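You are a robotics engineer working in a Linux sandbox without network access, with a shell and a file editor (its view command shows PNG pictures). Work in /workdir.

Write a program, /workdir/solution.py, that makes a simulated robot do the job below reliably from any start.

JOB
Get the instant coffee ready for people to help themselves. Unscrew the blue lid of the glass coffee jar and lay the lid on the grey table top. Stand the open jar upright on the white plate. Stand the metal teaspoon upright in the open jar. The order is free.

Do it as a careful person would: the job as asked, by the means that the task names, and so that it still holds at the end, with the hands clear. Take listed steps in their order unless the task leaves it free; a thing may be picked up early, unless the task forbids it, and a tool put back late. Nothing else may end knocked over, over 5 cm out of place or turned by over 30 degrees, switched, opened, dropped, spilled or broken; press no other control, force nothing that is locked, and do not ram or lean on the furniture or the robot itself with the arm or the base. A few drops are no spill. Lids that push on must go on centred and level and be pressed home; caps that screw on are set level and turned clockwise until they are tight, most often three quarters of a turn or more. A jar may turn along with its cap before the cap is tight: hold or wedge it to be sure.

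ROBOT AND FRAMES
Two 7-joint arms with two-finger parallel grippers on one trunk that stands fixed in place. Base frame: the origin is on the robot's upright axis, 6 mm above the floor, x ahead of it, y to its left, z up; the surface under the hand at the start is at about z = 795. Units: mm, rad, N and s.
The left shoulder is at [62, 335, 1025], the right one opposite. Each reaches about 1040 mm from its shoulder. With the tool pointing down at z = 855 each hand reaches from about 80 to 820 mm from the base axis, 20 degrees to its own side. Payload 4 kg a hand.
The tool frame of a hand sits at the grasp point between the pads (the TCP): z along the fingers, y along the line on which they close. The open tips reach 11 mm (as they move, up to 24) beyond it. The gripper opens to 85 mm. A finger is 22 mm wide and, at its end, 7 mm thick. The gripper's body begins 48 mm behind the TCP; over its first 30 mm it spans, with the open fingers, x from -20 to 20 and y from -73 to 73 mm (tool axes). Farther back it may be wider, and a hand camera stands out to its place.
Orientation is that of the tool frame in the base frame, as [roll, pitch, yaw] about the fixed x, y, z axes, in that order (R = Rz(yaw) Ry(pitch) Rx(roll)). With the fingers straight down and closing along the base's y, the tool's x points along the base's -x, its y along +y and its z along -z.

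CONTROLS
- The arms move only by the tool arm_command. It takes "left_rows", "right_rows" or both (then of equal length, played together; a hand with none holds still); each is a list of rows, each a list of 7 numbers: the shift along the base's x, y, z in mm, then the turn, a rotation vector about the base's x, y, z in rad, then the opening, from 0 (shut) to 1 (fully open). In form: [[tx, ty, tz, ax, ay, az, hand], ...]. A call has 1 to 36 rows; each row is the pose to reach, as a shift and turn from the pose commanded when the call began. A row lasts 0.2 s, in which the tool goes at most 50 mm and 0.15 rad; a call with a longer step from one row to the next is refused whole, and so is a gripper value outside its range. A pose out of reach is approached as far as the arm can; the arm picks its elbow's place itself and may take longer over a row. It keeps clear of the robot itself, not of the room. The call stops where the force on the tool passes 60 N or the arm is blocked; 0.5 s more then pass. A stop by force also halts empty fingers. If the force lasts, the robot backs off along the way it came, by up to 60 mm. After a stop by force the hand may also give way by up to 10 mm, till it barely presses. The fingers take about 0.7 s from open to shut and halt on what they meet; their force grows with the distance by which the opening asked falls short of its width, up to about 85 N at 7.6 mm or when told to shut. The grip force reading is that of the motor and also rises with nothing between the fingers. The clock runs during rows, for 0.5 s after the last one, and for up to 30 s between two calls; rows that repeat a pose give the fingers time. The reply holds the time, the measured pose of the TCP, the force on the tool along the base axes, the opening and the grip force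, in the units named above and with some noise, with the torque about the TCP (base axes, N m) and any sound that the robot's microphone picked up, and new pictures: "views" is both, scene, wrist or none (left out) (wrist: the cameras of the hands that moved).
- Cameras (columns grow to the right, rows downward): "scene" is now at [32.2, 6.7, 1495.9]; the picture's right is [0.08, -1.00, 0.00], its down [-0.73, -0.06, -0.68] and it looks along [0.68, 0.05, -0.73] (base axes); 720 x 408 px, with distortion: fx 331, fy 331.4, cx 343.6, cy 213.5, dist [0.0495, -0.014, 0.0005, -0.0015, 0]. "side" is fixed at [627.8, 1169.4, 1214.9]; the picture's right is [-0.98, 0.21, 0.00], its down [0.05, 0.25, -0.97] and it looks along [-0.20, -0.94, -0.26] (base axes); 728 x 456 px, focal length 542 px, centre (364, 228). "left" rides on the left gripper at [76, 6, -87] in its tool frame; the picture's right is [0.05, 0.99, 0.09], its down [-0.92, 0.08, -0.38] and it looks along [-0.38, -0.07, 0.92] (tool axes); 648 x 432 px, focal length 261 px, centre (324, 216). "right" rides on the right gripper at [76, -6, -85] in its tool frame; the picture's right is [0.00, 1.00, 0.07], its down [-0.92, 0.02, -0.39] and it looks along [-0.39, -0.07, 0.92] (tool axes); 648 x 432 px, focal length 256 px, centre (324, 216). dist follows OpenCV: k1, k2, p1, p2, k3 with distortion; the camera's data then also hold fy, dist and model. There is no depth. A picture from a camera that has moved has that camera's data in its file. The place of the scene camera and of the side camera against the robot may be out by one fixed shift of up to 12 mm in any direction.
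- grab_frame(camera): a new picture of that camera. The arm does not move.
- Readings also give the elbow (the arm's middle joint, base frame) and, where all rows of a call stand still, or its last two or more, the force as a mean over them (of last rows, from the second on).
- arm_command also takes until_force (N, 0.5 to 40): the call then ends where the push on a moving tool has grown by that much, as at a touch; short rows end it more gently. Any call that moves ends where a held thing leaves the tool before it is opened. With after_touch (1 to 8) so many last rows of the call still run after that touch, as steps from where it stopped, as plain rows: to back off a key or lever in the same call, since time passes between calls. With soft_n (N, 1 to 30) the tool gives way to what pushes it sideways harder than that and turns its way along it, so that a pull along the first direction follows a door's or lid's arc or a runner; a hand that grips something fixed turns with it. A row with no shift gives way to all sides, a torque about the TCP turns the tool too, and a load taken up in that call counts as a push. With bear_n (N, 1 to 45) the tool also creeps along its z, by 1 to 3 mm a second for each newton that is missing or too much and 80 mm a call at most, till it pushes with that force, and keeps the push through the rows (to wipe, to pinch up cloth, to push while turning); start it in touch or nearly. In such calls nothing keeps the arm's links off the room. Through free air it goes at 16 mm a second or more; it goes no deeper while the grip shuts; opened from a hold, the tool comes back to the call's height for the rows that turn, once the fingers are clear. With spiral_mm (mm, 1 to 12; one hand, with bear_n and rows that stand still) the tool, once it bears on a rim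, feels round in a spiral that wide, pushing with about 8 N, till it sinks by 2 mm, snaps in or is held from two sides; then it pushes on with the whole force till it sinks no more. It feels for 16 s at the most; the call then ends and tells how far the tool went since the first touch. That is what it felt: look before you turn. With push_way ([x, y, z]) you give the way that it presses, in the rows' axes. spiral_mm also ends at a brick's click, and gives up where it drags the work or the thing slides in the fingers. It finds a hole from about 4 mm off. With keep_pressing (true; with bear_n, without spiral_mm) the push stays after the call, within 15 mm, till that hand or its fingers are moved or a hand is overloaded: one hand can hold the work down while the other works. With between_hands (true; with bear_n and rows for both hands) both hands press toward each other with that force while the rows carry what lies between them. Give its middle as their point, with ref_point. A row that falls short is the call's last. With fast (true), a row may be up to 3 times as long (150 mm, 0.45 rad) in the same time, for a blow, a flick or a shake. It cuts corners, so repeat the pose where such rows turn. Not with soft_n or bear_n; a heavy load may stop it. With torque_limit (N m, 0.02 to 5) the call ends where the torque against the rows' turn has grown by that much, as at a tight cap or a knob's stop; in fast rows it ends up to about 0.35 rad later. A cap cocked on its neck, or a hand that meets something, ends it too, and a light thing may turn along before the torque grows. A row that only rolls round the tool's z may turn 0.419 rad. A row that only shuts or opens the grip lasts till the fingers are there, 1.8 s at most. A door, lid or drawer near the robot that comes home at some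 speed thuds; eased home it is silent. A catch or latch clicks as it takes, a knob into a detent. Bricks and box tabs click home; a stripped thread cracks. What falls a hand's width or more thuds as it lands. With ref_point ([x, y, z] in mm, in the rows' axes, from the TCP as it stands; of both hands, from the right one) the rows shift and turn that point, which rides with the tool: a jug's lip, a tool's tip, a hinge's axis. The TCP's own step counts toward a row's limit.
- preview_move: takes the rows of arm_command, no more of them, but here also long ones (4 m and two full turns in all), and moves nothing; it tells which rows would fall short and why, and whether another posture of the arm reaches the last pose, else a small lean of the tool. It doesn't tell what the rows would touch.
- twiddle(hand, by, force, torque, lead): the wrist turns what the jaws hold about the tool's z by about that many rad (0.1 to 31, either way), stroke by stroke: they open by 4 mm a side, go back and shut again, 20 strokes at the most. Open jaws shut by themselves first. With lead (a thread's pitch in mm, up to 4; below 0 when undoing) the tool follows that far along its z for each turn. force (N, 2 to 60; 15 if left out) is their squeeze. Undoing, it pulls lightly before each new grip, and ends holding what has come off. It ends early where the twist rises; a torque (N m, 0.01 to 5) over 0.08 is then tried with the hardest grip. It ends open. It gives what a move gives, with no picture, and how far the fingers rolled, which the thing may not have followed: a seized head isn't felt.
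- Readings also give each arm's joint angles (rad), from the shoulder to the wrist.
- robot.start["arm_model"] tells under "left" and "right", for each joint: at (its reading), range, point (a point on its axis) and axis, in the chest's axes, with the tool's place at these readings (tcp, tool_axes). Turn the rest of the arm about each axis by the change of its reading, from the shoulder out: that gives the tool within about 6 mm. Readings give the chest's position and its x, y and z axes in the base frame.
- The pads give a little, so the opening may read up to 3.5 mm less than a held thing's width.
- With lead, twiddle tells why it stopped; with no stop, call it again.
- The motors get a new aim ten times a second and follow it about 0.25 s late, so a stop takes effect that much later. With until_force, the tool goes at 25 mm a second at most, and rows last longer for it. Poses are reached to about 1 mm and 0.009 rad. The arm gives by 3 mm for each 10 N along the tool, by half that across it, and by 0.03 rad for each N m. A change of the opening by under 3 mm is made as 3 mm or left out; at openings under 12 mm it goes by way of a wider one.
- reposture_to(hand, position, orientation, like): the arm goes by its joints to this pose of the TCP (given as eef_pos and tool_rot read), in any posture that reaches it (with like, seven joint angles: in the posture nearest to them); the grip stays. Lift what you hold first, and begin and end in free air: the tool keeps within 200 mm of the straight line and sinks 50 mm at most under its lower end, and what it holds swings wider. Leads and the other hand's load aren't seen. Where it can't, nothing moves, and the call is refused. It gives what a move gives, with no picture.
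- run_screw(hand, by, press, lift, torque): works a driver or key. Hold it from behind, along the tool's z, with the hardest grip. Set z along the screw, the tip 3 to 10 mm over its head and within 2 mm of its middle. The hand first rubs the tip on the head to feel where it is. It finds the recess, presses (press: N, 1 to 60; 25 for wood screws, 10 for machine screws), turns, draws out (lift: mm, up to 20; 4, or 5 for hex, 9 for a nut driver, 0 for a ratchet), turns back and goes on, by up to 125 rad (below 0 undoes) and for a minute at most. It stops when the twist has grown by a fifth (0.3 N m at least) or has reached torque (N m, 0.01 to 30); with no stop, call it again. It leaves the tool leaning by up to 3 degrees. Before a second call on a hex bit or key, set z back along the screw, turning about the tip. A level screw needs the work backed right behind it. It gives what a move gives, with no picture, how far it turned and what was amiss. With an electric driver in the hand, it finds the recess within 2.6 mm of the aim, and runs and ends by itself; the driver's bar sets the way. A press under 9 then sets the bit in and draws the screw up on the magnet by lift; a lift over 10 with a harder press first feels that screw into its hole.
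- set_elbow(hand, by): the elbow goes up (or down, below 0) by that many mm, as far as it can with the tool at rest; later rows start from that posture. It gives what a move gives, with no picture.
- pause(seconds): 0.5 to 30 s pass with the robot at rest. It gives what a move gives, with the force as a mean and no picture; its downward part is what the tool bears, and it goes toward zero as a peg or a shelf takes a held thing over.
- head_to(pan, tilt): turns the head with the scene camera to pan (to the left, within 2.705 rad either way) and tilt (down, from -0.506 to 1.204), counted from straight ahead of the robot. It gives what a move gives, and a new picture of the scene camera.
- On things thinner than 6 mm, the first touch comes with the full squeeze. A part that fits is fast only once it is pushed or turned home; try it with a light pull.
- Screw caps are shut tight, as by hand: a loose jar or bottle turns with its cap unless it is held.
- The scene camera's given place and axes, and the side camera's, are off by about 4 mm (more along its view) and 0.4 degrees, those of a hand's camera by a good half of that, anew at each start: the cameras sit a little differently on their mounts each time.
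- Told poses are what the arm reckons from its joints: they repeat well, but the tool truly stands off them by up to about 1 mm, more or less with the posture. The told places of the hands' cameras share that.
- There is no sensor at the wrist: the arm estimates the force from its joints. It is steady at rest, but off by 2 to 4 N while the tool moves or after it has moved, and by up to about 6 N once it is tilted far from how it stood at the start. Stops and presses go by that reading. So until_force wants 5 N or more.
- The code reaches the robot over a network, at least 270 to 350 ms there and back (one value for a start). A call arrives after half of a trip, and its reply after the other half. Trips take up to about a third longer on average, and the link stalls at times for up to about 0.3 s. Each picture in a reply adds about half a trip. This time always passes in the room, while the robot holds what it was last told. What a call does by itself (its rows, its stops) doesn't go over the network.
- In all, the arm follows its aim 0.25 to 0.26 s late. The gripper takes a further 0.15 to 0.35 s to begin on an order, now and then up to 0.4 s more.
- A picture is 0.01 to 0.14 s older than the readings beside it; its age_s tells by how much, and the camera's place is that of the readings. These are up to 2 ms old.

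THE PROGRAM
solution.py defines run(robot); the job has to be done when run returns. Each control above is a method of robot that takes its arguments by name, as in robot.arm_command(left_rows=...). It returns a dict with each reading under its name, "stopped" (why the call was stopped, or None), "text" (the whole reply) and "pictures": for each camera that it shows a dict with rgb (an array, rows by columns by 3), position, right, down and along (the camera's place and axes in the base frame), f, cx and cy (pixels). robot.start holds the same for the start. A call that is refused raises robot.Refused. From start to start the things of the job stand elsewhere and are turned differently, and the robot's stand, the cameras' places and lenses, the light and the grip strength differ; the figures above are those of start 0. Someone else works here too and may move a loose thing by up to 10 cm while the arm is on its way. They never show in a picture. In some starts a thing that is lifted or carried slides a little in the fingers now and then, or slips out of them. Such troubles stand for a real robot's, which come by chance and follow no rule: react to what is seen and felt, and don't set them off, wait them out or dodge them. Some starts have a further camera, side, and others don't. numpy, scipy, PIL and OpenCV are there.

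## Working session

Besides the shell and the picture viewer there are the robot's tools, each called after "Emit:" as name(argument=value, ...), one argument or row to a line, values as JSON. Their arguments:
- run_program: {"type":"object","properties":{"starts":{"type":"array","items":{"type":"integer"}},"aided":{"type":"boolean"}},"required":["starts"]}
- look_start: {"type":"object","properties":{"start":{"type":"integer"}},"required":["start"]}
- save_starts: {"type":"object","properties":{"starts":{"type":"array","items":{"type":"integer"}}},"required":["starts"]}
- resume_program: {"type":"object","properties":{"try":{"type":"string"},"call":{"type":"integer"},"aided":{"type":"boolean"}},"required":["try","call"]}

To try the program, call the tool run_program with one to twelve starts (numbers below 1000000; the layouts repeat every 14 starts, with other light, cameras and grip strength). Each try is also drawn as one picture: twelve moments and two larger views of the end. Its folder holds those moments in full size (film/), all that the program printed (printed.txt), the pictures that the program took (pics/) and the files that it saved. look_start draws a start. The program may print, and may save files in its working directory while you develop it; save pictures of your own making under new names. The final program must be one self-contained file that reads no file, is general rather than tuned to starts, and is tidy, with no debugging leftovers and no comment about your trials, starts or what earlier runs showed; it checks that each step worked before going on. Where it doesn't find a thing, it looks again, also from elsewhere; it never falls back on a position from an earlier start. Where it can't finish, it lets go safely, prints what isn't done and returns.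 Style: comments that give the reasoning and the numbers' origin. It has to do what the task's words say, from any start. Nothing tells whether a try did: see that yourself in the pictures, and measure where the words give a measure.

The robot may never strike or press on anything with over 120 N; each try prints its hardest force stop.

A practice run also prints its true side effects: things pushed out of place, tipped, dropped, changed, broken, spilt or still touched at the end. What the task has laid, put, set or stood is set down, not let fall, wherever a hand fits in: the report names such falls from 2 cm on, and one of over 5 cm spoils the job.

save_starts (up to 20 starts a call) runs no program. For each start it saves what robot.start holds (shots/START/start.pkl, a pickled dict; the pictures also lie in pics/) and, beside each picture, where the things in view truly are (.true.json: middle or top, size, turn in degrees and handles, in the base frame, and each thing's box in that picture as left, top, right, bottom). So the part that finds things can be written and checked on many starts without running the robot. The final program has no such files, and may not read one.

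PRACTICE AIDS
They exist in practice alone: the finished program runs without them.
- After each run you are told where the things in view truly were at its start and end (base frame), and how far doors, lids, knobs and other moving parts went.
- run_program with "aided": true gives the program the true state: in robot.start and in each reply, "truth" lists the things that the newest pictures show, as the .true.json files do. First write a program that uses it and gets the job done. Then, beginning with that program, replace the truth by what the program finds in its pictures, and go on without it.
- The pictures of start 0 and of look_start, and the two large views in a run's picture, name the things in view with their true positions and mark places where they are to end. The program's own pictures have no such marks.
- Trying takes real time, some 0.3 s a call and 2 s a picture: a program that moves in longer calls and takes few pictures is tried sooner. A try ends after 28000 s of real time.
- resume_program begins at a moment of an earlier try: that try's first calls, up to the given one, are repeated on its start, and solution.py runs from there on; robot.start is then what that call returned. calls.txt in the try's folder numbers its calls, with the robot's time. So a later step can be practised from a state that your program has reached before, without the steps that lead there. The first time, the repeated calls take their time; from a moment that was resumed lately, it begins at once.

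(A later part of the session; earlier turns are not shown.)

Emit:
run_program(
  starts=[0,1,2,3,4,5,6,7,8,9,10,11],
  aided=true,
)

```text
start 0: the program ran to its end; ended at 31 s after 13 calls; force stops 0; side effects: none; picture: runs/011_start0/film.png
truly, at the start (base frame, mm): coffee jar middle [738.0, 64.0, 876.0], turned -178.0 degrees; sorting table top top [524.0, 60.0, 795.0], turned -85.0 degrees; side plate middle [694.0, 361.0, 804.0], turned 163.0 degrees; teaspoon middle [661.0, -61.0, 802.0], turned 92.0 degrees; original contract middle [461.0, -126.0, 796.0], turned -76.0 degrees; requisition form middle [394.0, 180.0, 795.0], its own corners [[253.0, 287.0, 795.0], [255.0, 71.0, 795.0], [534.0, 74.0, 795.0], [532.0, 290.0, 795.0]], 100% lying open; lid middle [738.0, 64.0, 948.0], turned -178.0 degrees
truly, at the end (base frame, mm): coffee jar middle [738.0, 64.0, 876.0], turned -178.0 degrees; sorting table top top [524.0, 60.0, 795.0], turned -85.0 degrees; side plate middle [694.0, 361.0, 804.0], turned 163.0 degrees; teaspoon middle [661.0, -61.0, 802.0], turned 92.0 degrees; mug middle [681.0, -306.0, 842.0], turned -92.0 degrees; lid middle [738.0, 64.0, 948.0], turned -178.0 degrees; blank paper block middle [422.0, -409.0, 809.0], turned -89.0 degrees
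repost left t 8.3 [400.0, 339.9, 1199.8] [-3.14, -0.211, -0.004] F [-0.4, -1.2, -1.0] M [0.29, -0.2, 0.1] w 85.1 0.2 q [-0.023, -0.082, 0.016, 1.466, -0.005, 1.546, 0.04] stop None
repost right t 16.3 [400.0, -339.8, 1199.7] [3.14, -0.209, 0.002] F [0.6, 0.2, -0.5] M [0.01, 0.13, -0.07] w 85.1 0.0 q [-0.033, -0.079, 0.005, 1.463, -0.007, 1.548, 0.04] stop None
move err 1.2 left t 19.3 [519.7, 139.2, 1199.2] [3.14, -0.274, 0.005] F [-0.2, 0.9, -1.2] M [-0.03, -0.24, -0.03] w 85.1 0.1 q [0.326, 0.284, -0.215, 1.075, 0.195, 1.548, -0.511] stop None
move err 1.0 right t 22.0 [520.1, -140.9, 1200.5] [-3.14, -0.277, -0.004] F [0.3, -0.5, -1.1] M [0.1, 0.2, -0.15] w 85.1 0.1 q [0.316, 0.283, -0.225, 1.073, 0.201, 1.548, -0.51] stop None
move err 1.9 left t 25.7 [640.5, 338.4, 1179.2] [-3.138, -0.433, -0.002] F [-2.4, -0.7, -0.2] M [0.18, -0.43, -0.01] w 85.1 0.1 q [-0.094, 0.34, -0.119, 1.11, 0.047, 1.26, -0.012] stop None
move err 1.9 right t 28.5 [639.5, -338.2, 1179.9] [-3.14, -0.436, 0.002] F [0.3, 0.6, -0.4] M [-0.01, -0.01, -0.16] w 85.1 0.0 q [-0.103, 0.337, -0.129, 1.117, 0.047, 1.255, -0.012] stop None

start 1: the program ran to its end; ended at 32 s after 13 calls; force stops 0; side effects: none; picture: runs/011_start1/film.png
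truly, at the start (base frame, mm): coffee jar middle [572.0, 147.0, 885.0], turned -58.0 degrees; sorting table top top [462.0, -41.0, 803.0], turned -89.0 degrees; side plate middle [636.0, 339.0, 813.0], turned 102.0 degrees; teaspoon middle [623.0, -104.0, 810.0], turned -3.0 degrees; lid middle [572.0, 147.0, 957.0], turned -58.0 degrees; requisition form middle [340.0, 88.0, 803.0], its own corners [[207.0, 203.0, 803.0], [195.0, -12.0, 804.0], [473.0, -28.0, 803.0], [486.0, 187.0, 803.0]], 100% lying open; original contract middle [393.0, -192.0, 805.0], turned -87.0 degrees
truly, at the end (base frame, mm): coffee jar middle [572.0, 147.0, 885.0], turned -58.0 degrees; sorting table top top [462.0, -41.0, 803.0], turned -89.0 degrees; side plate middle [636.0, 339.0, 813.0], turned 102.0 degrees; teaspoon middle [623.0, -104.0, 810.0], turned -3.0 degrees; lid middle [572.0, 147.0, 957.0], turned -58.0 degrees; mug middle [715.0, -422.0, 851.0], turned -64.0 degrees
repost left t 8.4 [399.8, 340.1, 1199.9] [3.141, -0.208, -0.002] F [-0.5, -1.6, 0.8] M [0.25, -0.25, 0.06] w 85.3 0.0 q [0.0, -0.079, 0.037, 1.461, -0.005, 1.552, 0.038] stop None
repost right t 16.2 [399.7, -340.2, 1199.9] [3.14, -0.211, 0.0] F [1.4, 0.3, -0.8] M [0.19, 0.15, -0.02] w 85.3 0.1 q [-0.007, -0.082, 0.03, 1.466, -0.003, 1.545, 0.037] stop None
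move err 0.9 left t 19.4 [520.0, 139.1, 1199.7] [-3.136, -0.272, 0.005] F [-1.3, 1.8, 0.7] M [-0.23, -0.02, -0.03] w 85.3 0.1 q [0.344, 0.29, -0.194, 1.065, 0.195, 1.557, -0.51] stop None
move err 1.4 right t 22.2 [520.3, -141.2, 1200.7] [3.138, -0.276, 0.002] F [0.2, -0.3, -0.3] M [0.34, -0.08, -0.05] w 85.3 0.1 q [0.333, 0.284, -0.199, 1.068, 0.192, 1.553, -0.497] stop None
move err 1.3 left t 26.2 [640.3, 339.2, 1181.0] [3.136, -0.435, -0.002] F [-0.3, -0.6, 1.3] M [0.04, 0.05, 0.0] w 85.3 0.1 q [-0.091, 0.339, -0.099, 1.108, 0.026, 1.262, 0.005] stop None
move err 2.1 right t 29.1 [640.7, -338.0, 1180.2] [-3.137, -0.438, -0.002] F [-0.4, -0.7, -0.9] M [0.2, -0.29, 0.07] w 85.3 0.1 q [-0.087, 0.337, -0.101, 1.114, 0.031, 1.255, -0.005] stop None

start 2: the program ran to its end; ended at 31 s after 13 calls; force stops 0; side effects: none; picture: runs/011_start2/film.png
truly, at the start (base frame, mm): coffee jar middle [643.0, 52.0, 889.0], turned -67.0 degrees; sorting table top top [502.0, -31.0, 808.0], turned -96.0 degrees; side plate middle [709.0, 257.0, 818.0], turned 179.0 degrees; teaspoon middle [728.0, -281.0, 815.0], turned 107.0 degrees; original contract middle [384.0, -181.0, 810.0], turned -106.0 degrees; lid middle [643.0, 52.0, 961.0], turned -67.0 degrees; requisition form middle [397.0, 111.0, 808.0], its own corners [[279.0, 242.0, 808.0], [241.0, 30.0, 808.0], [515.0, -20.0, 808.0], [554.0, 193.0, 808.0]], 100% lying open
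truly, at the end (base frame, mm): coffee jar middle [643.0, 52.0, 889.0], turned -67.0 degrees; sorting table top top [502.0, -31.0, 808.0], turned -96.0 degrees; side plate middle [709.0, 257.0, 818.0], turned 179.0 degrees; teaspoon middle [728.0, -281.0, 815.0], turned 107.0 degrees; mug middle [643.0, -465.0, 855.0], turned -37.0 degrees; lid middle [643.0, 52.0, 961.0], turned -67.0 degrees; circular middle [426.0, 380.0, 808.0], its own corners [[293.0, 495.0, 808.0], [281.0, 280.0, 808.0], [560.0, 264.0, 808.0], [572.0, 480.0, 808.0]], 100% lying open
repost left t 8.1 [399.6, 340.3, 1200.1] [-3.138, -0.206, -0.005] F [0.3, -2.4, 1.6] M [0.15, 0.07, 0.22] w 85.1 0.0 q [0.024, -0.079, 0.056, 1.461, 0.002, 1.552, 0.035] stop None
repost right t 16.4 [400.0, -339.8, 1200.1] [3.138, -0.207, 0.005] F [0.7, 0.3, -0.4] M [0.0, 0.14, -0.13] w 85.1 0.0 q [-0.007, -0.079, 0.026, 1.463, -0.002, 1.55, 0.038] stop None
move err 1.3 left t 20.1 [519.0, 140.6, 1200.5] [3.134, -0.284, 0.007] F [1.0, 0.0, -0.1] M [-0.04, 0.16, 0.01] w 85.1 0.0 q [0.318, 0.274, -0.222, 1.089, 0.197, 1.534, -0.513] stop None
move err 1.1 right t 22.3 [520.6, -140.0, 1199.1] [-3.14, -0.279, -0.007] F [1.8, 0.2, -0.5] M [0.0, 0.33, -0.2] w 85.1 0.1 q [0.333, 0.281, -0.202, 1.079, 0.194, 1.541, -0.51] stop None
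move err 1.9 left t 26.1 [640.5, 338.2, 1180.0] [3.142, -0.435, 0.0] F [1.4, 1.9, 1.1] M [-0.46, 0.31, 0.07] w 85.1 0.1 q [-0.096, 0.34, -0.122, 1.108, 0.047, 1.262, -0.014] stop None
move err 0.8 right t 28.1 [639.8, -340.8, 1180.1] [-3.135, -0.433, 0.0] F [0.0, 0.5, -0.3] M [0.0, -0.2, -0.22] w 85.1 0.0 q [-0.098, 0.339, -0.105, 1.108, 0.026, 1.264, 0.005] stop None

start 3: the program ran to its end; ended at 31 s after 13 calls; force stops 0; side effects: none; picture: runs/011_start3/film.png
truly, at the start (base frame, mm): coffee jar middle [490.0, 115.0, 883.0], turned 179.0 degrees; sorting table top top [542.0, -1.0, 801.0], turned 85.0 degrees; side plate middle [325.0, -136.0, 811.0], turned -96.0 degrees; teaspoon middle [304.0, 31.0, 808.0], turned 53.0 degrees; lid middle [490.0, 115.0, 955.0], turned -124.0 degrees
truly, at the end (base frame, mm): coffee jar middle [490.0, 115.0, 883.0], turned 179.0 degrees; sorting table top top [542.0, -1.0, 801.0], turned 85.0 degrees; side plate middle [325.0, -136.0, 811.0], turned -96.0 degrees; teaspoon middle [304.0, 31.0, 808.0], turned 53.0 degrees; lid middle [490.0, 115.0, 955.0], turned -124.0 degrees; circular middle [627.0, -410.0, 801.0], its own corners [[763.0, -523.0, 801.0], [770.0, -307.0, 801.0], [491.0, -297.0, 801.0], [484.0, -513.0, 801.0]], 100% lying open; blank paper block middle [692.0, 455.0, 816.0], turned 85.0 degrees; original contract middle [680.0, 203.0, 803.0], turned 87.0 degrees; requisition form middle [650.0, -141.0, 801.0], its own corners [[771.0, -269.0, 801.0], [805.0, -56.0, 802.0], [529.0, -13.0, 801.0], [496.0, -226.0, 801.0]], 100% lying open; mug middle [421.0, 503.0, 849.0], turned 65.0 degrees
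repost left t 8.4 [399.7, 339.6, 1199.5] [-3.138, -0.206, 0.0] F [-0.6, 0.1, 0.7] M [-0.21, -0.21, 0.03] w 85.2 0.0 q [-0.005, -0.079, 0.028, 1.463, -0.002, 1.552, 0.033] stop None
repost right t 16.4 [399.7, -339.7, 1200.5] [3.14, -0.21, -0.002] F [-0.3, 2.2, -1.1] M [-0.4, -0.13, -0.09] w 85.2 0.1 q [-0.021, -0.08, 0.016, 1.463, -0.005, 1.55, 0.035] stop None
move err 1.4 left t 20.0 [520.5, 141.2, 1200.4] [3.14, -0.283, 0.002] F [0.4, 0.0, 0.9] M [-0.08, 0.12, -0.07] w 85.2 0.0 q [0.332, 0.278, -0.199, 1.08, 0.192, 1.539, -0.501] stop None
move err 1.2 right t 22.2 [519.6, -139.0, 1199.5] [3.142, -0.272, 0.0] F [-1.6, 0.6, -0.5] M [-0.21, -0.28, 0.03] w 85.2 0.0 q [0.328, 0.288, -0.213, 1.068, 0.195, 1.553, -0.504] stop None
move err 2.5 left t 25.8 [640.3, 337.5, 1179.7] [-3.142, -0.436, -0.004] F [0.9, 0.0, 0.2] M [-0.1, 0.12, 0.12] w 85.2 0.0 q [-0.084, 0.337, -0.101, 1.115, 0.037, 1.255, -0.003] stop None
move err 1.1 right t 27.9 [639.8, -341.1, 1179.9] [3.14, -0.436, 0.007] F [-0.5, 1.0, -1.1] M [-0.1, -0.09, -0.11] w 85.2 0.0 q [-0.101, 0.337, -0.115, 1.114, 0.038, 1.257, 0.003] stop None

start 4: the program ran to its end; ended at 32 s after 13 calls; force stops 0; side effects: none; picture: runs/011_start4/film.png
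truly, at the start (base frame, mm): coffee jar middle [678.0, -154.0, 889.0], turned -7.0 degrees; sorting table top top [457.0, -55.0, 808.0], turned -91.0 degrees; side plate middle [663.0, 181.0, 818.0], turned -128.0 degrees; teaspoon middle [531.0, -125.0, 815.0], turned 70.0 degrees; requisition form middle [339.0, 77.0, 808.0], its own corners [[210.0, 197.0, 808.0], [191.0, -19.0, 808.0], [469.0, -43.0, 808.0], [488.0, 172.0, 808.0]], 100% lying open; lid middle [678.0, -154.0, 962.0], turned 10.0 degrees; original contract middle [354.0, -268.0, 810.0], turned -72.0 degrees; circular middle [344.0, 347.0, 808.0], its own corners [[201.0, 450.0, 808.0], [208.0, 234.0, 808.0], [487.0, 244.0, 808.0], [479.0, 460.0, 808.0]], 100% lying open
truly, at the end (base frame, mm): coffee jar middle [678.0, -154.0, 889.0], turned -7.0 degrees; sorting table top top [457.0, -55.0, 808.0], turned -91.0 degrees; side plate middle [663.0, 181.0, 818.0], turned -128.0 degrees; teaspoon middle [531.0, -125.0, 815.0], turned 70.0 degrees; lid middle [678.0, -154.0, 962.0], turned 10.0 degrees; mug middle [598.0, -566.0, 855.0], turned -135.0 degrees
repost left t 7.8 [399.7, 339.8, 1199.9] [-3.14, -0.208, 0.0] F [-0.5, 0.4, -1.2] M [0.11, -0.22, 0.01] w 85.1 0.1 q [0.009, -0.08, 0.042, 1.463, -0.002, 1.55, 0.033] stop None
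repost right t 16.1 [399.4, -340.1, 1200.0] [3.14, -0.208, 0.002] F [2.1, 1.6, 2.0] M [-0.36, 0.37, -0.01] w 85.1 0.0 q [-0.054, -0.077, -0.014, 1.461, -0.009, 1.552, 0.042] stop None
move err 1.7 left t 19.8 [520.6, 141.6, 1200.0] [3.14, -0.284, 0.0] F [-0.2, 1.2, 0.5] M [0.02, -0.1, -0.06] w 85.1 0.0 q [0.34, 0.276, -0.183, 1.086, 0.187, 1.536, -0.496] stop None
move err 1.2 right t 22.6 [520.3, -140.8, 1200.8] [-3.141, -0.281, 0.002] F [1.2, 0.1, 0.8] M [-0.23, 0.18, 0.08] w 85.1 0.0 q [0.305, 0.284, -0.246, 1.073, 0.209, 1.546, -0.51] stop None
move err 2.1 left t 26.3 [639.5, 338.0, 1180.0] [3.138, -0.431, 0.0] F [0.0, 0.7, -1.6] M [0.21, -0.12, -0.01] w 85.1 0.0 q [-0.106, 0.342, -0.136, 1.107, 0.051, 1.265, -0.016] stop None
move err 1.7 right t 29.1 [640.3, -339.0, 1178.7] [3.14, -0.438, -0.002] F [1.0, 0.9, 2.0] M [-0.32, 0.38, -0.08] w 85.1 0.1 q [-0.113, 0.339, -0.147, 1.119, 0.059, 1.25, -0.023] stop None

start 5: the program ran to its end; ended at 31 s after 13 calls; force stops 0; side effects: none; picture: runs/011_start5/film.png
truly, at the start (base frame, mm): coffee jar middle [436.0, 226.0, 881.0], turned 20.0 degrees; sorting table top top [597.0, -17.0, 799.0], turned 87.0 degrees; side plate middle [430.0, -225.0, 809.0], turned 99.0 degrees; teaspoon middle [413.0, 70.0, 806.0], turned 104.0 degrees; lid middle [436.0, 226.0, 954.0], turned 108.0 degrees; mug middle [433.0, 394.0, 847.0], turned 81.0 degrees; requisition form middle [710.0, -153.0, 800.0], its own corners [[836.0, -277.0, 799.0], [862.0, -62.0, 800.0], [585.0, -29.0, 799.0], [559.0, -244.0, 799.0]], 100% lying open
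truly, at the end (base frame, mm): coffee jar middle [436.0, 226.0, 881.0], turned 20.0 degrees; sorting table top top [597.0, -17.0, 799.0], turned 87.0 degrees; side plate middle [430.0, -225.0, 809.0], turned 99.0 degrees; teaspoon middle [413.0, 70.0, 806.0], turned 104.0 degrees; lid middle [436.0, 226.0, 954.0], turned 108.0 degrees; circular middle [697.0, -423.0, 800.0], its own corners [[836.0, -530.0, 799.0], [836.0, -314.0, 800.0], [557.0, -315.0, 799.0], [557.0, -531.0, 799.0]], 100% lying open; mug middle [433.0, 394.0, 847.0], turned 81.0 degrees; blank paper block middle [741.0, 469.0, 814.0], turned 87.0 degrees; original contract middle [698.0, 204.0, 801.0], turned 96.0 degrees; requisition form middle [710.0, -153.0, 800.0], its own corners [[836.0, -277.0, 799.0], [862.0, -62.0, 800.0], [585.0, -29.0, 799.0], [559.0, -244.0, 799.0]], 100% lying open
repost left t 7.5 [399.5, 340.0, 1200.0] [3.138, -0.208, 0.002] F [0.0, 0.5, 0.7] M [0.12, 0.07, -0.11] w 85.3 0.0 q [0.056, -0.08, 0.087, 1.464, -0.003, 1.55, 0.031] stop None
repost right t 15.5 [399.7, -340.1, 1200.1] [-3.141, -0.208, 0.0] F [-0.3, -0.9, -0.4] M [0.17, -0.06, 0.1] w 85.3 0.0 q [0.049, -0.08, 0.079, 1.463, 0.0, 1.55, 0.031] stop None
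move err 0.4 left t 18.8 [519.7, 140.0, 1199.8] [-3.135, -0.277, 0.0] F [0.6, 0.5, 0.8] M [0.19, 0.07, -0.06] w 85.3 0.0 q [0.323, 0.286, -0.227, 1.073, 0.209, 1.55, -0.513] stop None
move err 0.8 right t 21.6 [520.3, -140.7, 1200.2] [3.14, -0.281, -0.005] F [-0.8, -1.8, -0.1] M [0.35, -0.2, 0.17] w 85.3 0.0 q [0.318, 0.283, -0.23, 1.077, 0.208, 1.546, -0.517] stop None
move err 1.1 left t 25.5 [639.8, 338.9, 1179.9] [3.142, -0.436, -0.004] F [0.0, 2.7, -0.6] M [-0.06, -0.12, -0.28] w 85.3 0.1 q [-0.105, 0.337, -0.129, 1.115, 0.047, 1.255, -0.009] stop None
move err 2.4 right t 28.4 [639.2, -337.8, 1179.6] [-3.141, -0.434, 0.003] F [-1.7, -1.2, 0.1] M [0.17, -0.33, 0.34] w 85.3 0.0 q [-0.105, 0.339, -0.134, 1.114, 0.051, 1.258, -0.014] stop None

start 6: the program ran to its end; ended at 32 s after 13 calls; force stops 0; side effects: none; picture: runs/011_start6/film.png
truly, at the start (base frame, mm): coffee jar middle [743.0, -47.0, 889.0], turned -55.0 degrees; sorting table top top [529.0, 14.0, 808.0], turned -93.0 degrees; side plate middle [748.0, 311.0, 817.0], turned -140.0 degrees; teaspoon middle [665.0, -260.0, 815.0], turned -125.0 degrees; original contract middle [405.0, -110.0, 809.0], turned -94.0 degrees; requisition form middle [415.0, 150.0, 808.0], its own corners [[290.0, 274.0, 808.0], [264.0, 59.0, 808.0], [541.0, 26.0, 808.0], [567.0, 241.0, 808.0]], 100% lying open; lid middle [743.0, -47.0, 962.0], turned -2.0 degrees; blank paper block middle [386.0, -443.0, 822.0], turned -93.0 degrees
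truly, at the end (base frame, mm): coffee jar middle [743.0, -47.0, 889.0], turned -55.0 degrees; sorting table top top [529.0, 14.0, 808.0], turned -93.0 degrees; side plate middle [748.0, 311.0, 817.0], turned -140.0 degrees; teaspoon middle [665.0, -260.0, 815.0], turned -125.0 degrees; mug middle [657.0, -447.0, 855.0], turned -36.0 degrees; lid middle [743.0, -47.0, 962.0], turned -2.0 degrees; circular middle [429.0, 420.0, 808.0], its own corners [[289.0, 527.0, 808.0], [290.0, 311.0, 808.0], [569.0, 312.0, 808.0], [568.0, 528.0, 808.0]], 100% lying open
repost left t 8.4 [399.4, 339.9, 1200.3] [-3.138, -0.208, -0.005] F [-0.8, -1.7, 0.5] M [0.4, -0.26, 0.18] w 85.1 0.1 q [0.031, -0.08, 0.061, 1.463, 0.002, 1.552, 0.035] stop None
repost right t 17.1 [400.1, -340.0, 1199.7] [3.138, -0.213, 0.003] F [0.1, 1.9, -0.5] M [-0.32, 0.19, -0.13] w 85.1 0.0 q [-0.066, -0.08, -0.026, 1.466, -0.007, 1.543, 0.042] stop None
move err 1.0 left t 20.3 [520.3, 139.7, 1199.1] [-3.14, -0.278, 0.005] F [-1.5, 1.7, 0.5] M [-0.08, -0.19, -0.09] w 85.1 0.1 q [0.325, 0.286, -0.22, 1.075, 0.202, 1.546, -0.513] stop None
move err 0.9 right t 23.2 [520.0, -140.8, 1200.5] [-3.138, -0.274, -0.005] F [-1.8, 2.8, -0.6] M [-0.43, -0.09, -0.16] w 85.1 0.2 q [0.295, 0.288, -0.255, 1.07, 0.208, 1.553, -0.517] stop None
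move err 0.6 left t 27.2 [639.9, 339.6, 1180.4] [3.136, -0.434, 0.0] F [-0.5, 0.2, -0.2] M [0.11, -0.19, -0.11] w 85.1 0.0 q [-0.105, 0.339, -0.124, 1.11, 0.038, 1.26, -0.005] stop None
move err 0.9 right t 29.3 [640.2, -340.8, 1180.3] [-3.136, -0.436, 0.002] F [0.6, 1.8, -0.6] M [-0.35, 0.15, -0.28] w 85.1 0.1 q [-0.131, 0.34, -0.159, 1.11, 0.054, 1.258, -0.01] stop None

start 7: the program ran to its end; ended at 33 s after 13 calls; force stops 0; side effects: none; picture: runs/011_start7/film.png
truly, at the start (base frame, mm): coffee jar middle [638.0, -32.0, 882.0], turned -80.0 degrees; sorting table top top [543.0, -26.0, 800.0], turned -89.0 degrees; side plate middle [746.0, 177.0, 810.0], turned 36.0 degrees; teaspoon middle [661.0, -301.0, 807.0], turned 8.0 degrees; original contract middle [427.0, -230.0, 802.0], turned -87.0 degrees; requisition form middle [421.0, 102.0, 800.0], its own corners [[288.0, 217.0, 800.0], [276.0, 2.0, 800.0], [555.0, -13.0, 800.0], [566.0, 203.0, 800.0]], 100% lying open; lid middle [638.0, -32.0, 954.0], turned -39.0 degrees; blank paper block middle [426.0, -491.0, 815.0], turned -98.0 degrees; circular middle [417.0, 372.0, 800.0], its own corners [[270.0, 470.0, 800.0], [285.0, 255.0, 800.0], [563.0, 274.0, 800.0], [548.0, 490.0, 800.0]], 100% lying open
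truly, at the end (base frame, mm): coffee jar middle [638.0, -32.0, 882.0], turned -80.0 degrees; sorting table top top [543.0, -26.0, 800.0], turned -89.0 degrees; side plate middle [746.0, 177.0, 810.0], turned 36.0 degrees; teaspoon middle [661.0, -301.0, 807.0], turned 8.0 degrees; lid middle [638.0, -32.0, 954.0], turned -39.0 degrees; mug middle [712.0, -493.0, 848.0], turned -148.0 degrees; circular middle [417.0, 372.0, 800.0], its own corners [[270.0, 470.0, 800.0], [285.0, 255.0, 800.0], [563.0, 274.0, 800.0], [548.0, 490.0, 800.0]], 100% lying open; original contract middle [427.0, -230.0, 802.0], turned -87.0 degrees; blank paper block middle [426.0, -491.0, 815.0], turned -98.0 degrees
repost left t 8.0 [400.2, 339.4, 1200.5] [-3.14, -0.208, -0.003] F [-0.8, 0.7, -2.1] M [-0.09, -0.19, -0.04] w 85.2 0.0 q [0.017, -0.079, 0.051, 1.461, -0.002, 1.552, 0.035] stop None
repost right t 16.5 [400.3, -340.1, 1200.0] [-3.14, -0.208, 0.002] F [0.8, 1.0, -3.0] M [-0.19, 0.11, 0.07] w 85.2 0.0 q [-0.164, -0.075, -0.105, 1.459, -0.023, 1.55, 0.058] stop None
move err 1.6 left t 20.4 [519.3, 141.4, 1200.0] [-3.141, -0.281, 0.005] F [-2.3, 0.9, -1.6] M [-0.26, -0.34, -0.13] w 85.2 0.1 q [0.347, 0.276, -0.178, 1.084, 0.187, 1.541, -0.501] stop None
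move err 1.9 right t 23.2 [519.3, -141.8, 1199.8] [3.137, -0.279, -0.007] F [-0.4, -2.0, -1.1] M [0.17, 0.1, 0.21] w 85.2 0.0 q [0.244, 0.291, -0.346, 1.075, 0.251, 1.553, -0.546] stop None
move err 2.2 left t 27.2 [639.9, 337.9, 1180.6] [3.138, -0.435, -0.002] F [-1.0, 2.9, -1.8] M [-0.45, -0.26, -0.31] w 85.2 0.0 q [-0.075, 0.339, -0.082, 1.108, 0.024, 1.262, 0.003] stop None
move err 2.3 right t 30.0 [640.4, -337.9, 1180.9] [-3.14, -0.438, 0.003] F [1.6, -3.9, -1.5] M [0.5, 0.29, 0.4] w 85.2 0.1 q [-0.178, 0.346, -0.25, 1.11, 0.103, 1.258, -0.047] stop None

start 8: the program ran to its end; ended at 30 s after 13 calls; force stops 0; side effects: none; picture: runs/011_start8/film.png
truly, at the start (base frame, mm): coffee jar middle [757.0, -219.0, 872.0], turned -164.0 degrees; sorting table top top [496.0, -26.0, 790.0], turned -94.0 degrees; side plate middle [691.0, -9.0, 800.0], turned -67.0 degrees; teaspoon middle [599.0, -363.0, 797.0], turned 166.0 degrees; original contract middle [365.0, -164.0, 792.0], turned -91.0 degrees; blank paper block middle [342.0, -459.0, 805.0], turned -90.0 degrees; requisition form middle [384.0, 111.0, 791.0], its own corners [[260.0, 237.0, 791.0], [231.0, 23.0, 791.0], [508.0, -14.0, 791.0], [536.0, 200.0, 791.0]], 100% lying open; lid middle [757.0, -219.0, 944.0], turned -164.0 degrees
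truly, at the end (base frame, mm): coffee jar middle [757.0, -219.0, 872.0], turned -164.0 degrees; sorting table top top [496.0, -26.0, 790.0], turned -94.0 degrees; side plate middle [691.0, -9.0, 800.0], turned -67.0 degrees; teaspoon middle [599.0, -363.0, 797.0], turned 166.0 degrees; lid middle [757.0, -219.0, 944.0], turned -164.0 degrees; mug middle [637.0, -476.0, 838.0], turned -144.0 degrees
repost left t 7.8 [400.1, 339.8, 1199.9] [-3.14, -0.209, -0.003] F [0.7, 0.5, -1.6] M [-0.02, -0.14, -0.02] w 85.1 0.0 q [-0.012, -0.08, 0.024, 1.463, -0.003, 1.548, 0.038] stop None
repost right t 15.7 [400.4, -340.2, 1200.0] [3.142, -0.213, 0.003] F [-2.5, -0.7, 0.9] M [0.12, -0.28, 0.08] w 85.1 0.0 q [-0.035, -0.08, 0.007, 1.464, -0.009, 1.545, 0.044] stop None
move err 1.0 left t 18.8 [520.2, 139.3, 1199.3] [3.138, -0.272, 0.005] F [1.0, 0.1, -0.7] M [-0.12, -0.06, 0.05] w 85.1 0.2 q [0.332, 0.286, -0.204, 1.07, 0.19, 1.55, -0.506] stop None
move err 0.8 right t 21.1 [520.0, -139.2, 1199.9] [-3.14, -0.277, -0.005] F [-2.6, -1.6, 0.1] M [0.2, -0.39, -0.05] w 85.1 0.1 q [0.321, 0.284, -0.225, 1.073, 0.202, 1.548, -0.515] stop None
move err 0.2 left t 24.7 [640.0, 339.9, 1180.2] [3.139, -0.434, -0.004] F [-0.2, -0.3, -1.3] M [-0.06, -0.36, 0.15] w 85.1 0.0 q [-0.093, 0.339, -0.106, 1.112, 0.035, 1.258, 0.0] stop None
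move err 0.9 right t 27.5 [639.8, -339.2, 1180.4] [3.136, -0.436, 0.003] F [-2.2, -1.8, -0.2] M [0.21, -0.3, 0.04] w 85.1 0.0 q [-0.099, 0.337, -0.127, 1.112, 0.052, 1.258, -0.014] stop None

start 9: the program ran to its end; ended at 32 s after 13 calls; force stops 0; side effects: none; picture: runs/011_start9/film.png
truly, at the start (base frame, mm): coffee jar middle [632.0, -65.0, 872.0], turned -165.0 degrees; sorting table top top [454.0, -9.0, 790.0], turned -91.0 degrees; side plate middle [646.0, 331.0, 800.0], turned -25.0 degrees; teaspoon middle [601.0, -222.0, 797.0], turned 165.0 degrees; requisition form middle [336.0, 123.0, 790.0], its own corners [[206.0, 242.0, 790.0], [188.0, 27.0, 790.0], [466.0, 4.0, 790.0], [484.0, 219.0, 790.0]], 100% lying open; lid middle [632.0, -65.0, 944.0], turned -85.0 degrees; original contract middle [405.0, -151.0, 792.0], turned -97.0 degrees
truly, at the end (base frame, mm): coffee jar middle [632.0, -65.0, 872.0], turned -165.0 degrees; sorting table top top [454.0, -9.0, 790.0], turned -91.0 degrees; side plate middle [646.0, 331.0, 800.0], turned -25.0 degrees; teaspoon middle [601.0, -222.0, 797.0], turned 165.0 degrees; lid middle [632.0, -65.0, 944.0], turned -85.0 degrees; mug middle [665.0, -424.0, 838.0], turned -136.0 degrees
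repost left t 8.0 [400.4, 340.0, 1200.0] [-3.14, -0.206, -0.004] F [-0.5, -0.8, 0.6] M [0.29, -0.2, 0.1] w 85.2 0.0 q [0.04, -0.077, 0.07, 1.461, 0.002, 1.553, 0.033] stop None
repost right t 16.5 [399.7, -340.2, 1200.6] [3.14, -0.208, 0.0] F [0.6, 0.2, 0.8] M [0.1, 0.18, 0.17] w 85.2 0.1 q [0.035, -0.079, 0.065, 1.461, 0.002, 1.552, 0.03] stop None
move err 1.1 left t 20.3 [519.7, 141.1, 1200.1] [3.14, -0.281, 0.0] F [-0.1, -1.6, 0.4] M [0.2, 0.14, 0.15] w 85.2 0.0 q [0.312, 0.279, -0.23, 1.082, 0.201, 1.541, -0.508] stop None
move err 0.7 right t 22.4 [520.4, -139.4, 1200.0] [3.14, -0.276, -0.002] F [1.7, -1.4, 1.0] M [0.21, 0.17, -0.06] w 85.2 0.0 q [0.325, 0.288, -0.22, 1.068, 0.202, 1.552, -0.51] stop None
move err 2.1 left t 26.2 [640.1, 338.2, 1179.0] [3.14, -0.436, 0.003] F [0.0, -1.7, 2.1] M [0.08, 0.13, 0.3] w 85.2 0.0 q [-0.103, 0.337, -0.129, 1.117, 0.049, 1.251, -0.017] stop None
move err 1.6 right t 28.9 [640.3, -338.4, 1180.2] [3.138, -0.438, 0.002] F [-0.5, 0.3, 0.6] M [0.01, -0.1, -0.12] w 85.2 0.0 q [-0.096, 0.337, -0.12, 1.115, 0.049, 1.253, -0.012] stop None

start 10: the program ran to its end; ended at 33 s after 13 calls; force stops 0; side effects: none; picture: runs/011_start10/film.png
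truly, at the start (base frame, mm): coffee jar middle [724.0, -105.0, 881.0], turned 75.0 degrees; sorting table top top [621.0, -125.0, 800.0], turned -85.0 degrees; side plate middle [751.0, 166.0, 809.0], turned 43.0 degrees; teaspoon middle [849.0, -149.0, 807.0], turned -95.0 degrees; circular middle [465.0, 262.0, 800.0], its own corners [[312.0, 349.0, 800.0], [343.0, 135.0, 800.0], [619.0, 175.0, 800.0], [588.0, 389.0, 800.0]], 100% lying open; lid middle [724.0, -105.0, 953.0], turned 75.0 degrees; requisition form middle [490.0, -7.0, 800.0], its own corners [[348.0, 98.0, 800.0], [353.0, -118.0, 800.0], [632.0, -111.0, 800.0], [627.0, 104.0, 800.0]], 100% lying open; original contract middle [608.0, -311.0, 801.0], turned -90.0 degrees
truly, at the end (base frame, mm): coffee jar middle [724.0, -105.0, 881.0], turned 75.0 degrees; sorting table top top [621.0, -125.0, 800.0], turned -85.0 degrees; side plate middle [751.0, 166.0, 809.0], turned 43.0 degrees; teaspoon middle [849.0, -149.0, 807.0], turned -95.0 degrees; lid middle [724.0, -105.0, 953.0], turned 75.0 degrees; original contract middle [608.0, -311.0, 801.0], turned -90.0 degrees; circular middle [465.0, 262.0, 800.0], its own corners [[312.0, 349.0, 800.0], [343.0, 135.0, 800.0], [619.0, 175.0, 800.0], [588.0, 389.0, 800.0]], 100% lying open; blank paper block middle [594.0, -572.0, 814.0], turned -94.0 degrees; mug middle [867.0, -518.0, 847.0], turned -87.0 degrees
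repost left t 8.4 [400.0, 340.2, 1200.0] [3.141, -0.206, 0.0] F [1.0, -0.1, -0.2] M [0.09, 0.35, -0.03] w 85.3 0.1 q [-0.024, -0.077, 0.014, 1.461, -0.007, 1.552, 0.038] stop None
repost right t 17.0 [400.4, -340.0, 1200.4] [3.138, -0.209, 0.002] F [0.6, 0.2, -0.6] M [0.01, 0.17, -0.1] w 85.3 0.1 q [-0.035, -0.077, 0.002, 1.459, -0.003, 1.55, 0.038] stop None
move err 1.5 left t 20.8 [519.1, 141.0, 1200.7] [-3.141, -0.283, 0.0] F [2.6, 0.8, -1.8] M [-0.04, 0.58, -0.11] w 85.3 0.1 q [0.323, 0.278, -0.218, 1.08, 0.201, 1.543, -0.506] stop None
move err 0.8 right t 23.5 [519.7, -140.7, 1200.0] [-3.142, -0.277, -0.004] F [-0.1, -0.2, -0.5] M [0.12, 0.01, -0.01] w 85.3 0.1 q [0.314, 0.283, -0.229, 1.077, 0.202, 1.546, -0.511] stop None
move err 1.9 left t 27.2 [640.6, 338.2, 1180.4] [3.136, -0.44, 0.003] F [0.3, 0.2, -2.4] M [0.03, 0.2, 0.1] w 85.3 0.0 q [-0.098, 0.337, -0.119, 1.115, 0.04, 1.253, -0.01] stop None
move err 2.0 right t 30.0 [639.7, -338.0, 1180.3] [3.141, -0.438, 0.002] F [-1.0, 0.7, -1.4] M [-0.1, -0.4, -0.11] w 85.3 0.1 q [-0.103, 0.335, -0.131, 1.117, 0.049, 1.253, -0.014] stop None

start 11: the program ran to its end; ended at 33 s after 13 calls; force stops 0; side effects: none; picture: runs/011_start11/film.png
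truly, at the start (base frame, mm): coffee jar middle [713.0, 47.0, 878.0], turned -147.0 degrees; sorting table top top [492.0, 92.0, 796.0], turned -85.0 degrees; side plate middle [627.0, 460.0, 806.0], turned -12.0 degrees; teaspoon middle [762.0, -126.0, 803.0], turned -53.0 degrees; requisition form middle [361.0, 210.0, 797.0], its own corners [[219.0, 315.0, 797.0], [224.0, 99.0, 797.0], [503.0, 106.0, 797.0], [498.0, 322.0, 797.0]], 100% lying open; original contract middle [494.0, -38.0, 798.0], turned -79.0 degrees; lid middle [713.0, 47.0, 950.0], turned -128.0 degrees; circular middle [335.0, 479.0, 797.0], its own corners [[182.0, 566.0, 797.0], [213.0, 352.0, 797.0], [489.0, 393.0, 797.0], [458.0, 606.0, 797.0]], 100% lying open
truly, at the end (base frame, mm): coffee jar middle [713.0, 47.0, 878.0], turned -147.0 degrees; sorting table top top [492.0, 92.0, 796.0], turned -85.0 degrees; side plate middle [627.0, 460.0, 806.0], turned -12.0 degrees; teaspoon middle [762.0, -126.0, 803.0], turned -53.0 degrees; mug middle [761.0, -276.0, 844.0], turned -71.0 degrees; lid middle [713.0, 47.0, 950.0], turned -128.0 degrees; blank paper block middle [515.0, -310.0, 811.0], turned -78.0 degrees
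repost left t 8.7 [400.0, 340.4, 1199.8] [3.14, -0.209, -0.005] F [-0.6, -0.5, -0.1] M [0.29, -0.12, -0.03] w 85.3 0.0 q [-0.044, -0.079, 0.002, 1.463, -0.012, 1.548, 0.049] stop None
repost right t 16.7 [400.1, -339.9, 1199.9] [-3.142, -0.206, 0.0] F [-2.0, -0.9, 0.5] M [0.06, -0.16, -0.09] w 85.3 0.0 q [-0.003, -0.077, 0.033, 1.461, -0.003, 1.553, 0.035] stop None
move err 0.9 left t 20.8 [520.1, 140.5, 1200.8] [-3.138, -0.281, -0.005] F [0.0, 0.1, -0.5] M [0.05, 0.03, -0.03] w 85.3 0.0 q [0.314, 0.283, -0.234, 1.075, 0.206, 1.546, -0.506] stop None
move err 1.1 right t 23.6 [520.1, -140.8, 1200.7] [3.14, -0.279, -0.002] F [-0.4, -0.3, 0.6] M [-0.17, 0.05, 0.07] w 85.3 0.1 q [0.337, 0.281, -0.199, 1.075, 0.194, 1.546, -0.503] stop None
move err 1.5 left t 27.8 [639.2, 338.7, 1179.9] [3.14, -0.436, 0.0] F [1.8, 0.3, -1.7] M [0.09, 0.08, 0.06] w 85.3 0.1 q [-0.108, 0.337, -0.134, 1.117, 0.049, 1.257, -0.014] stop None
move err 1.5 right t 30.6 [639.5, -338.8, 1179.2] [3.14, -0.438, 0.004] F [0.5, 0.3, 1.1] M [-0.18, 0.24, -0.12] w 85.3 0.0 q [-0.084, 0.333, -0.099, 1.122, 0.035, 1.248, -0.002] stop None
```

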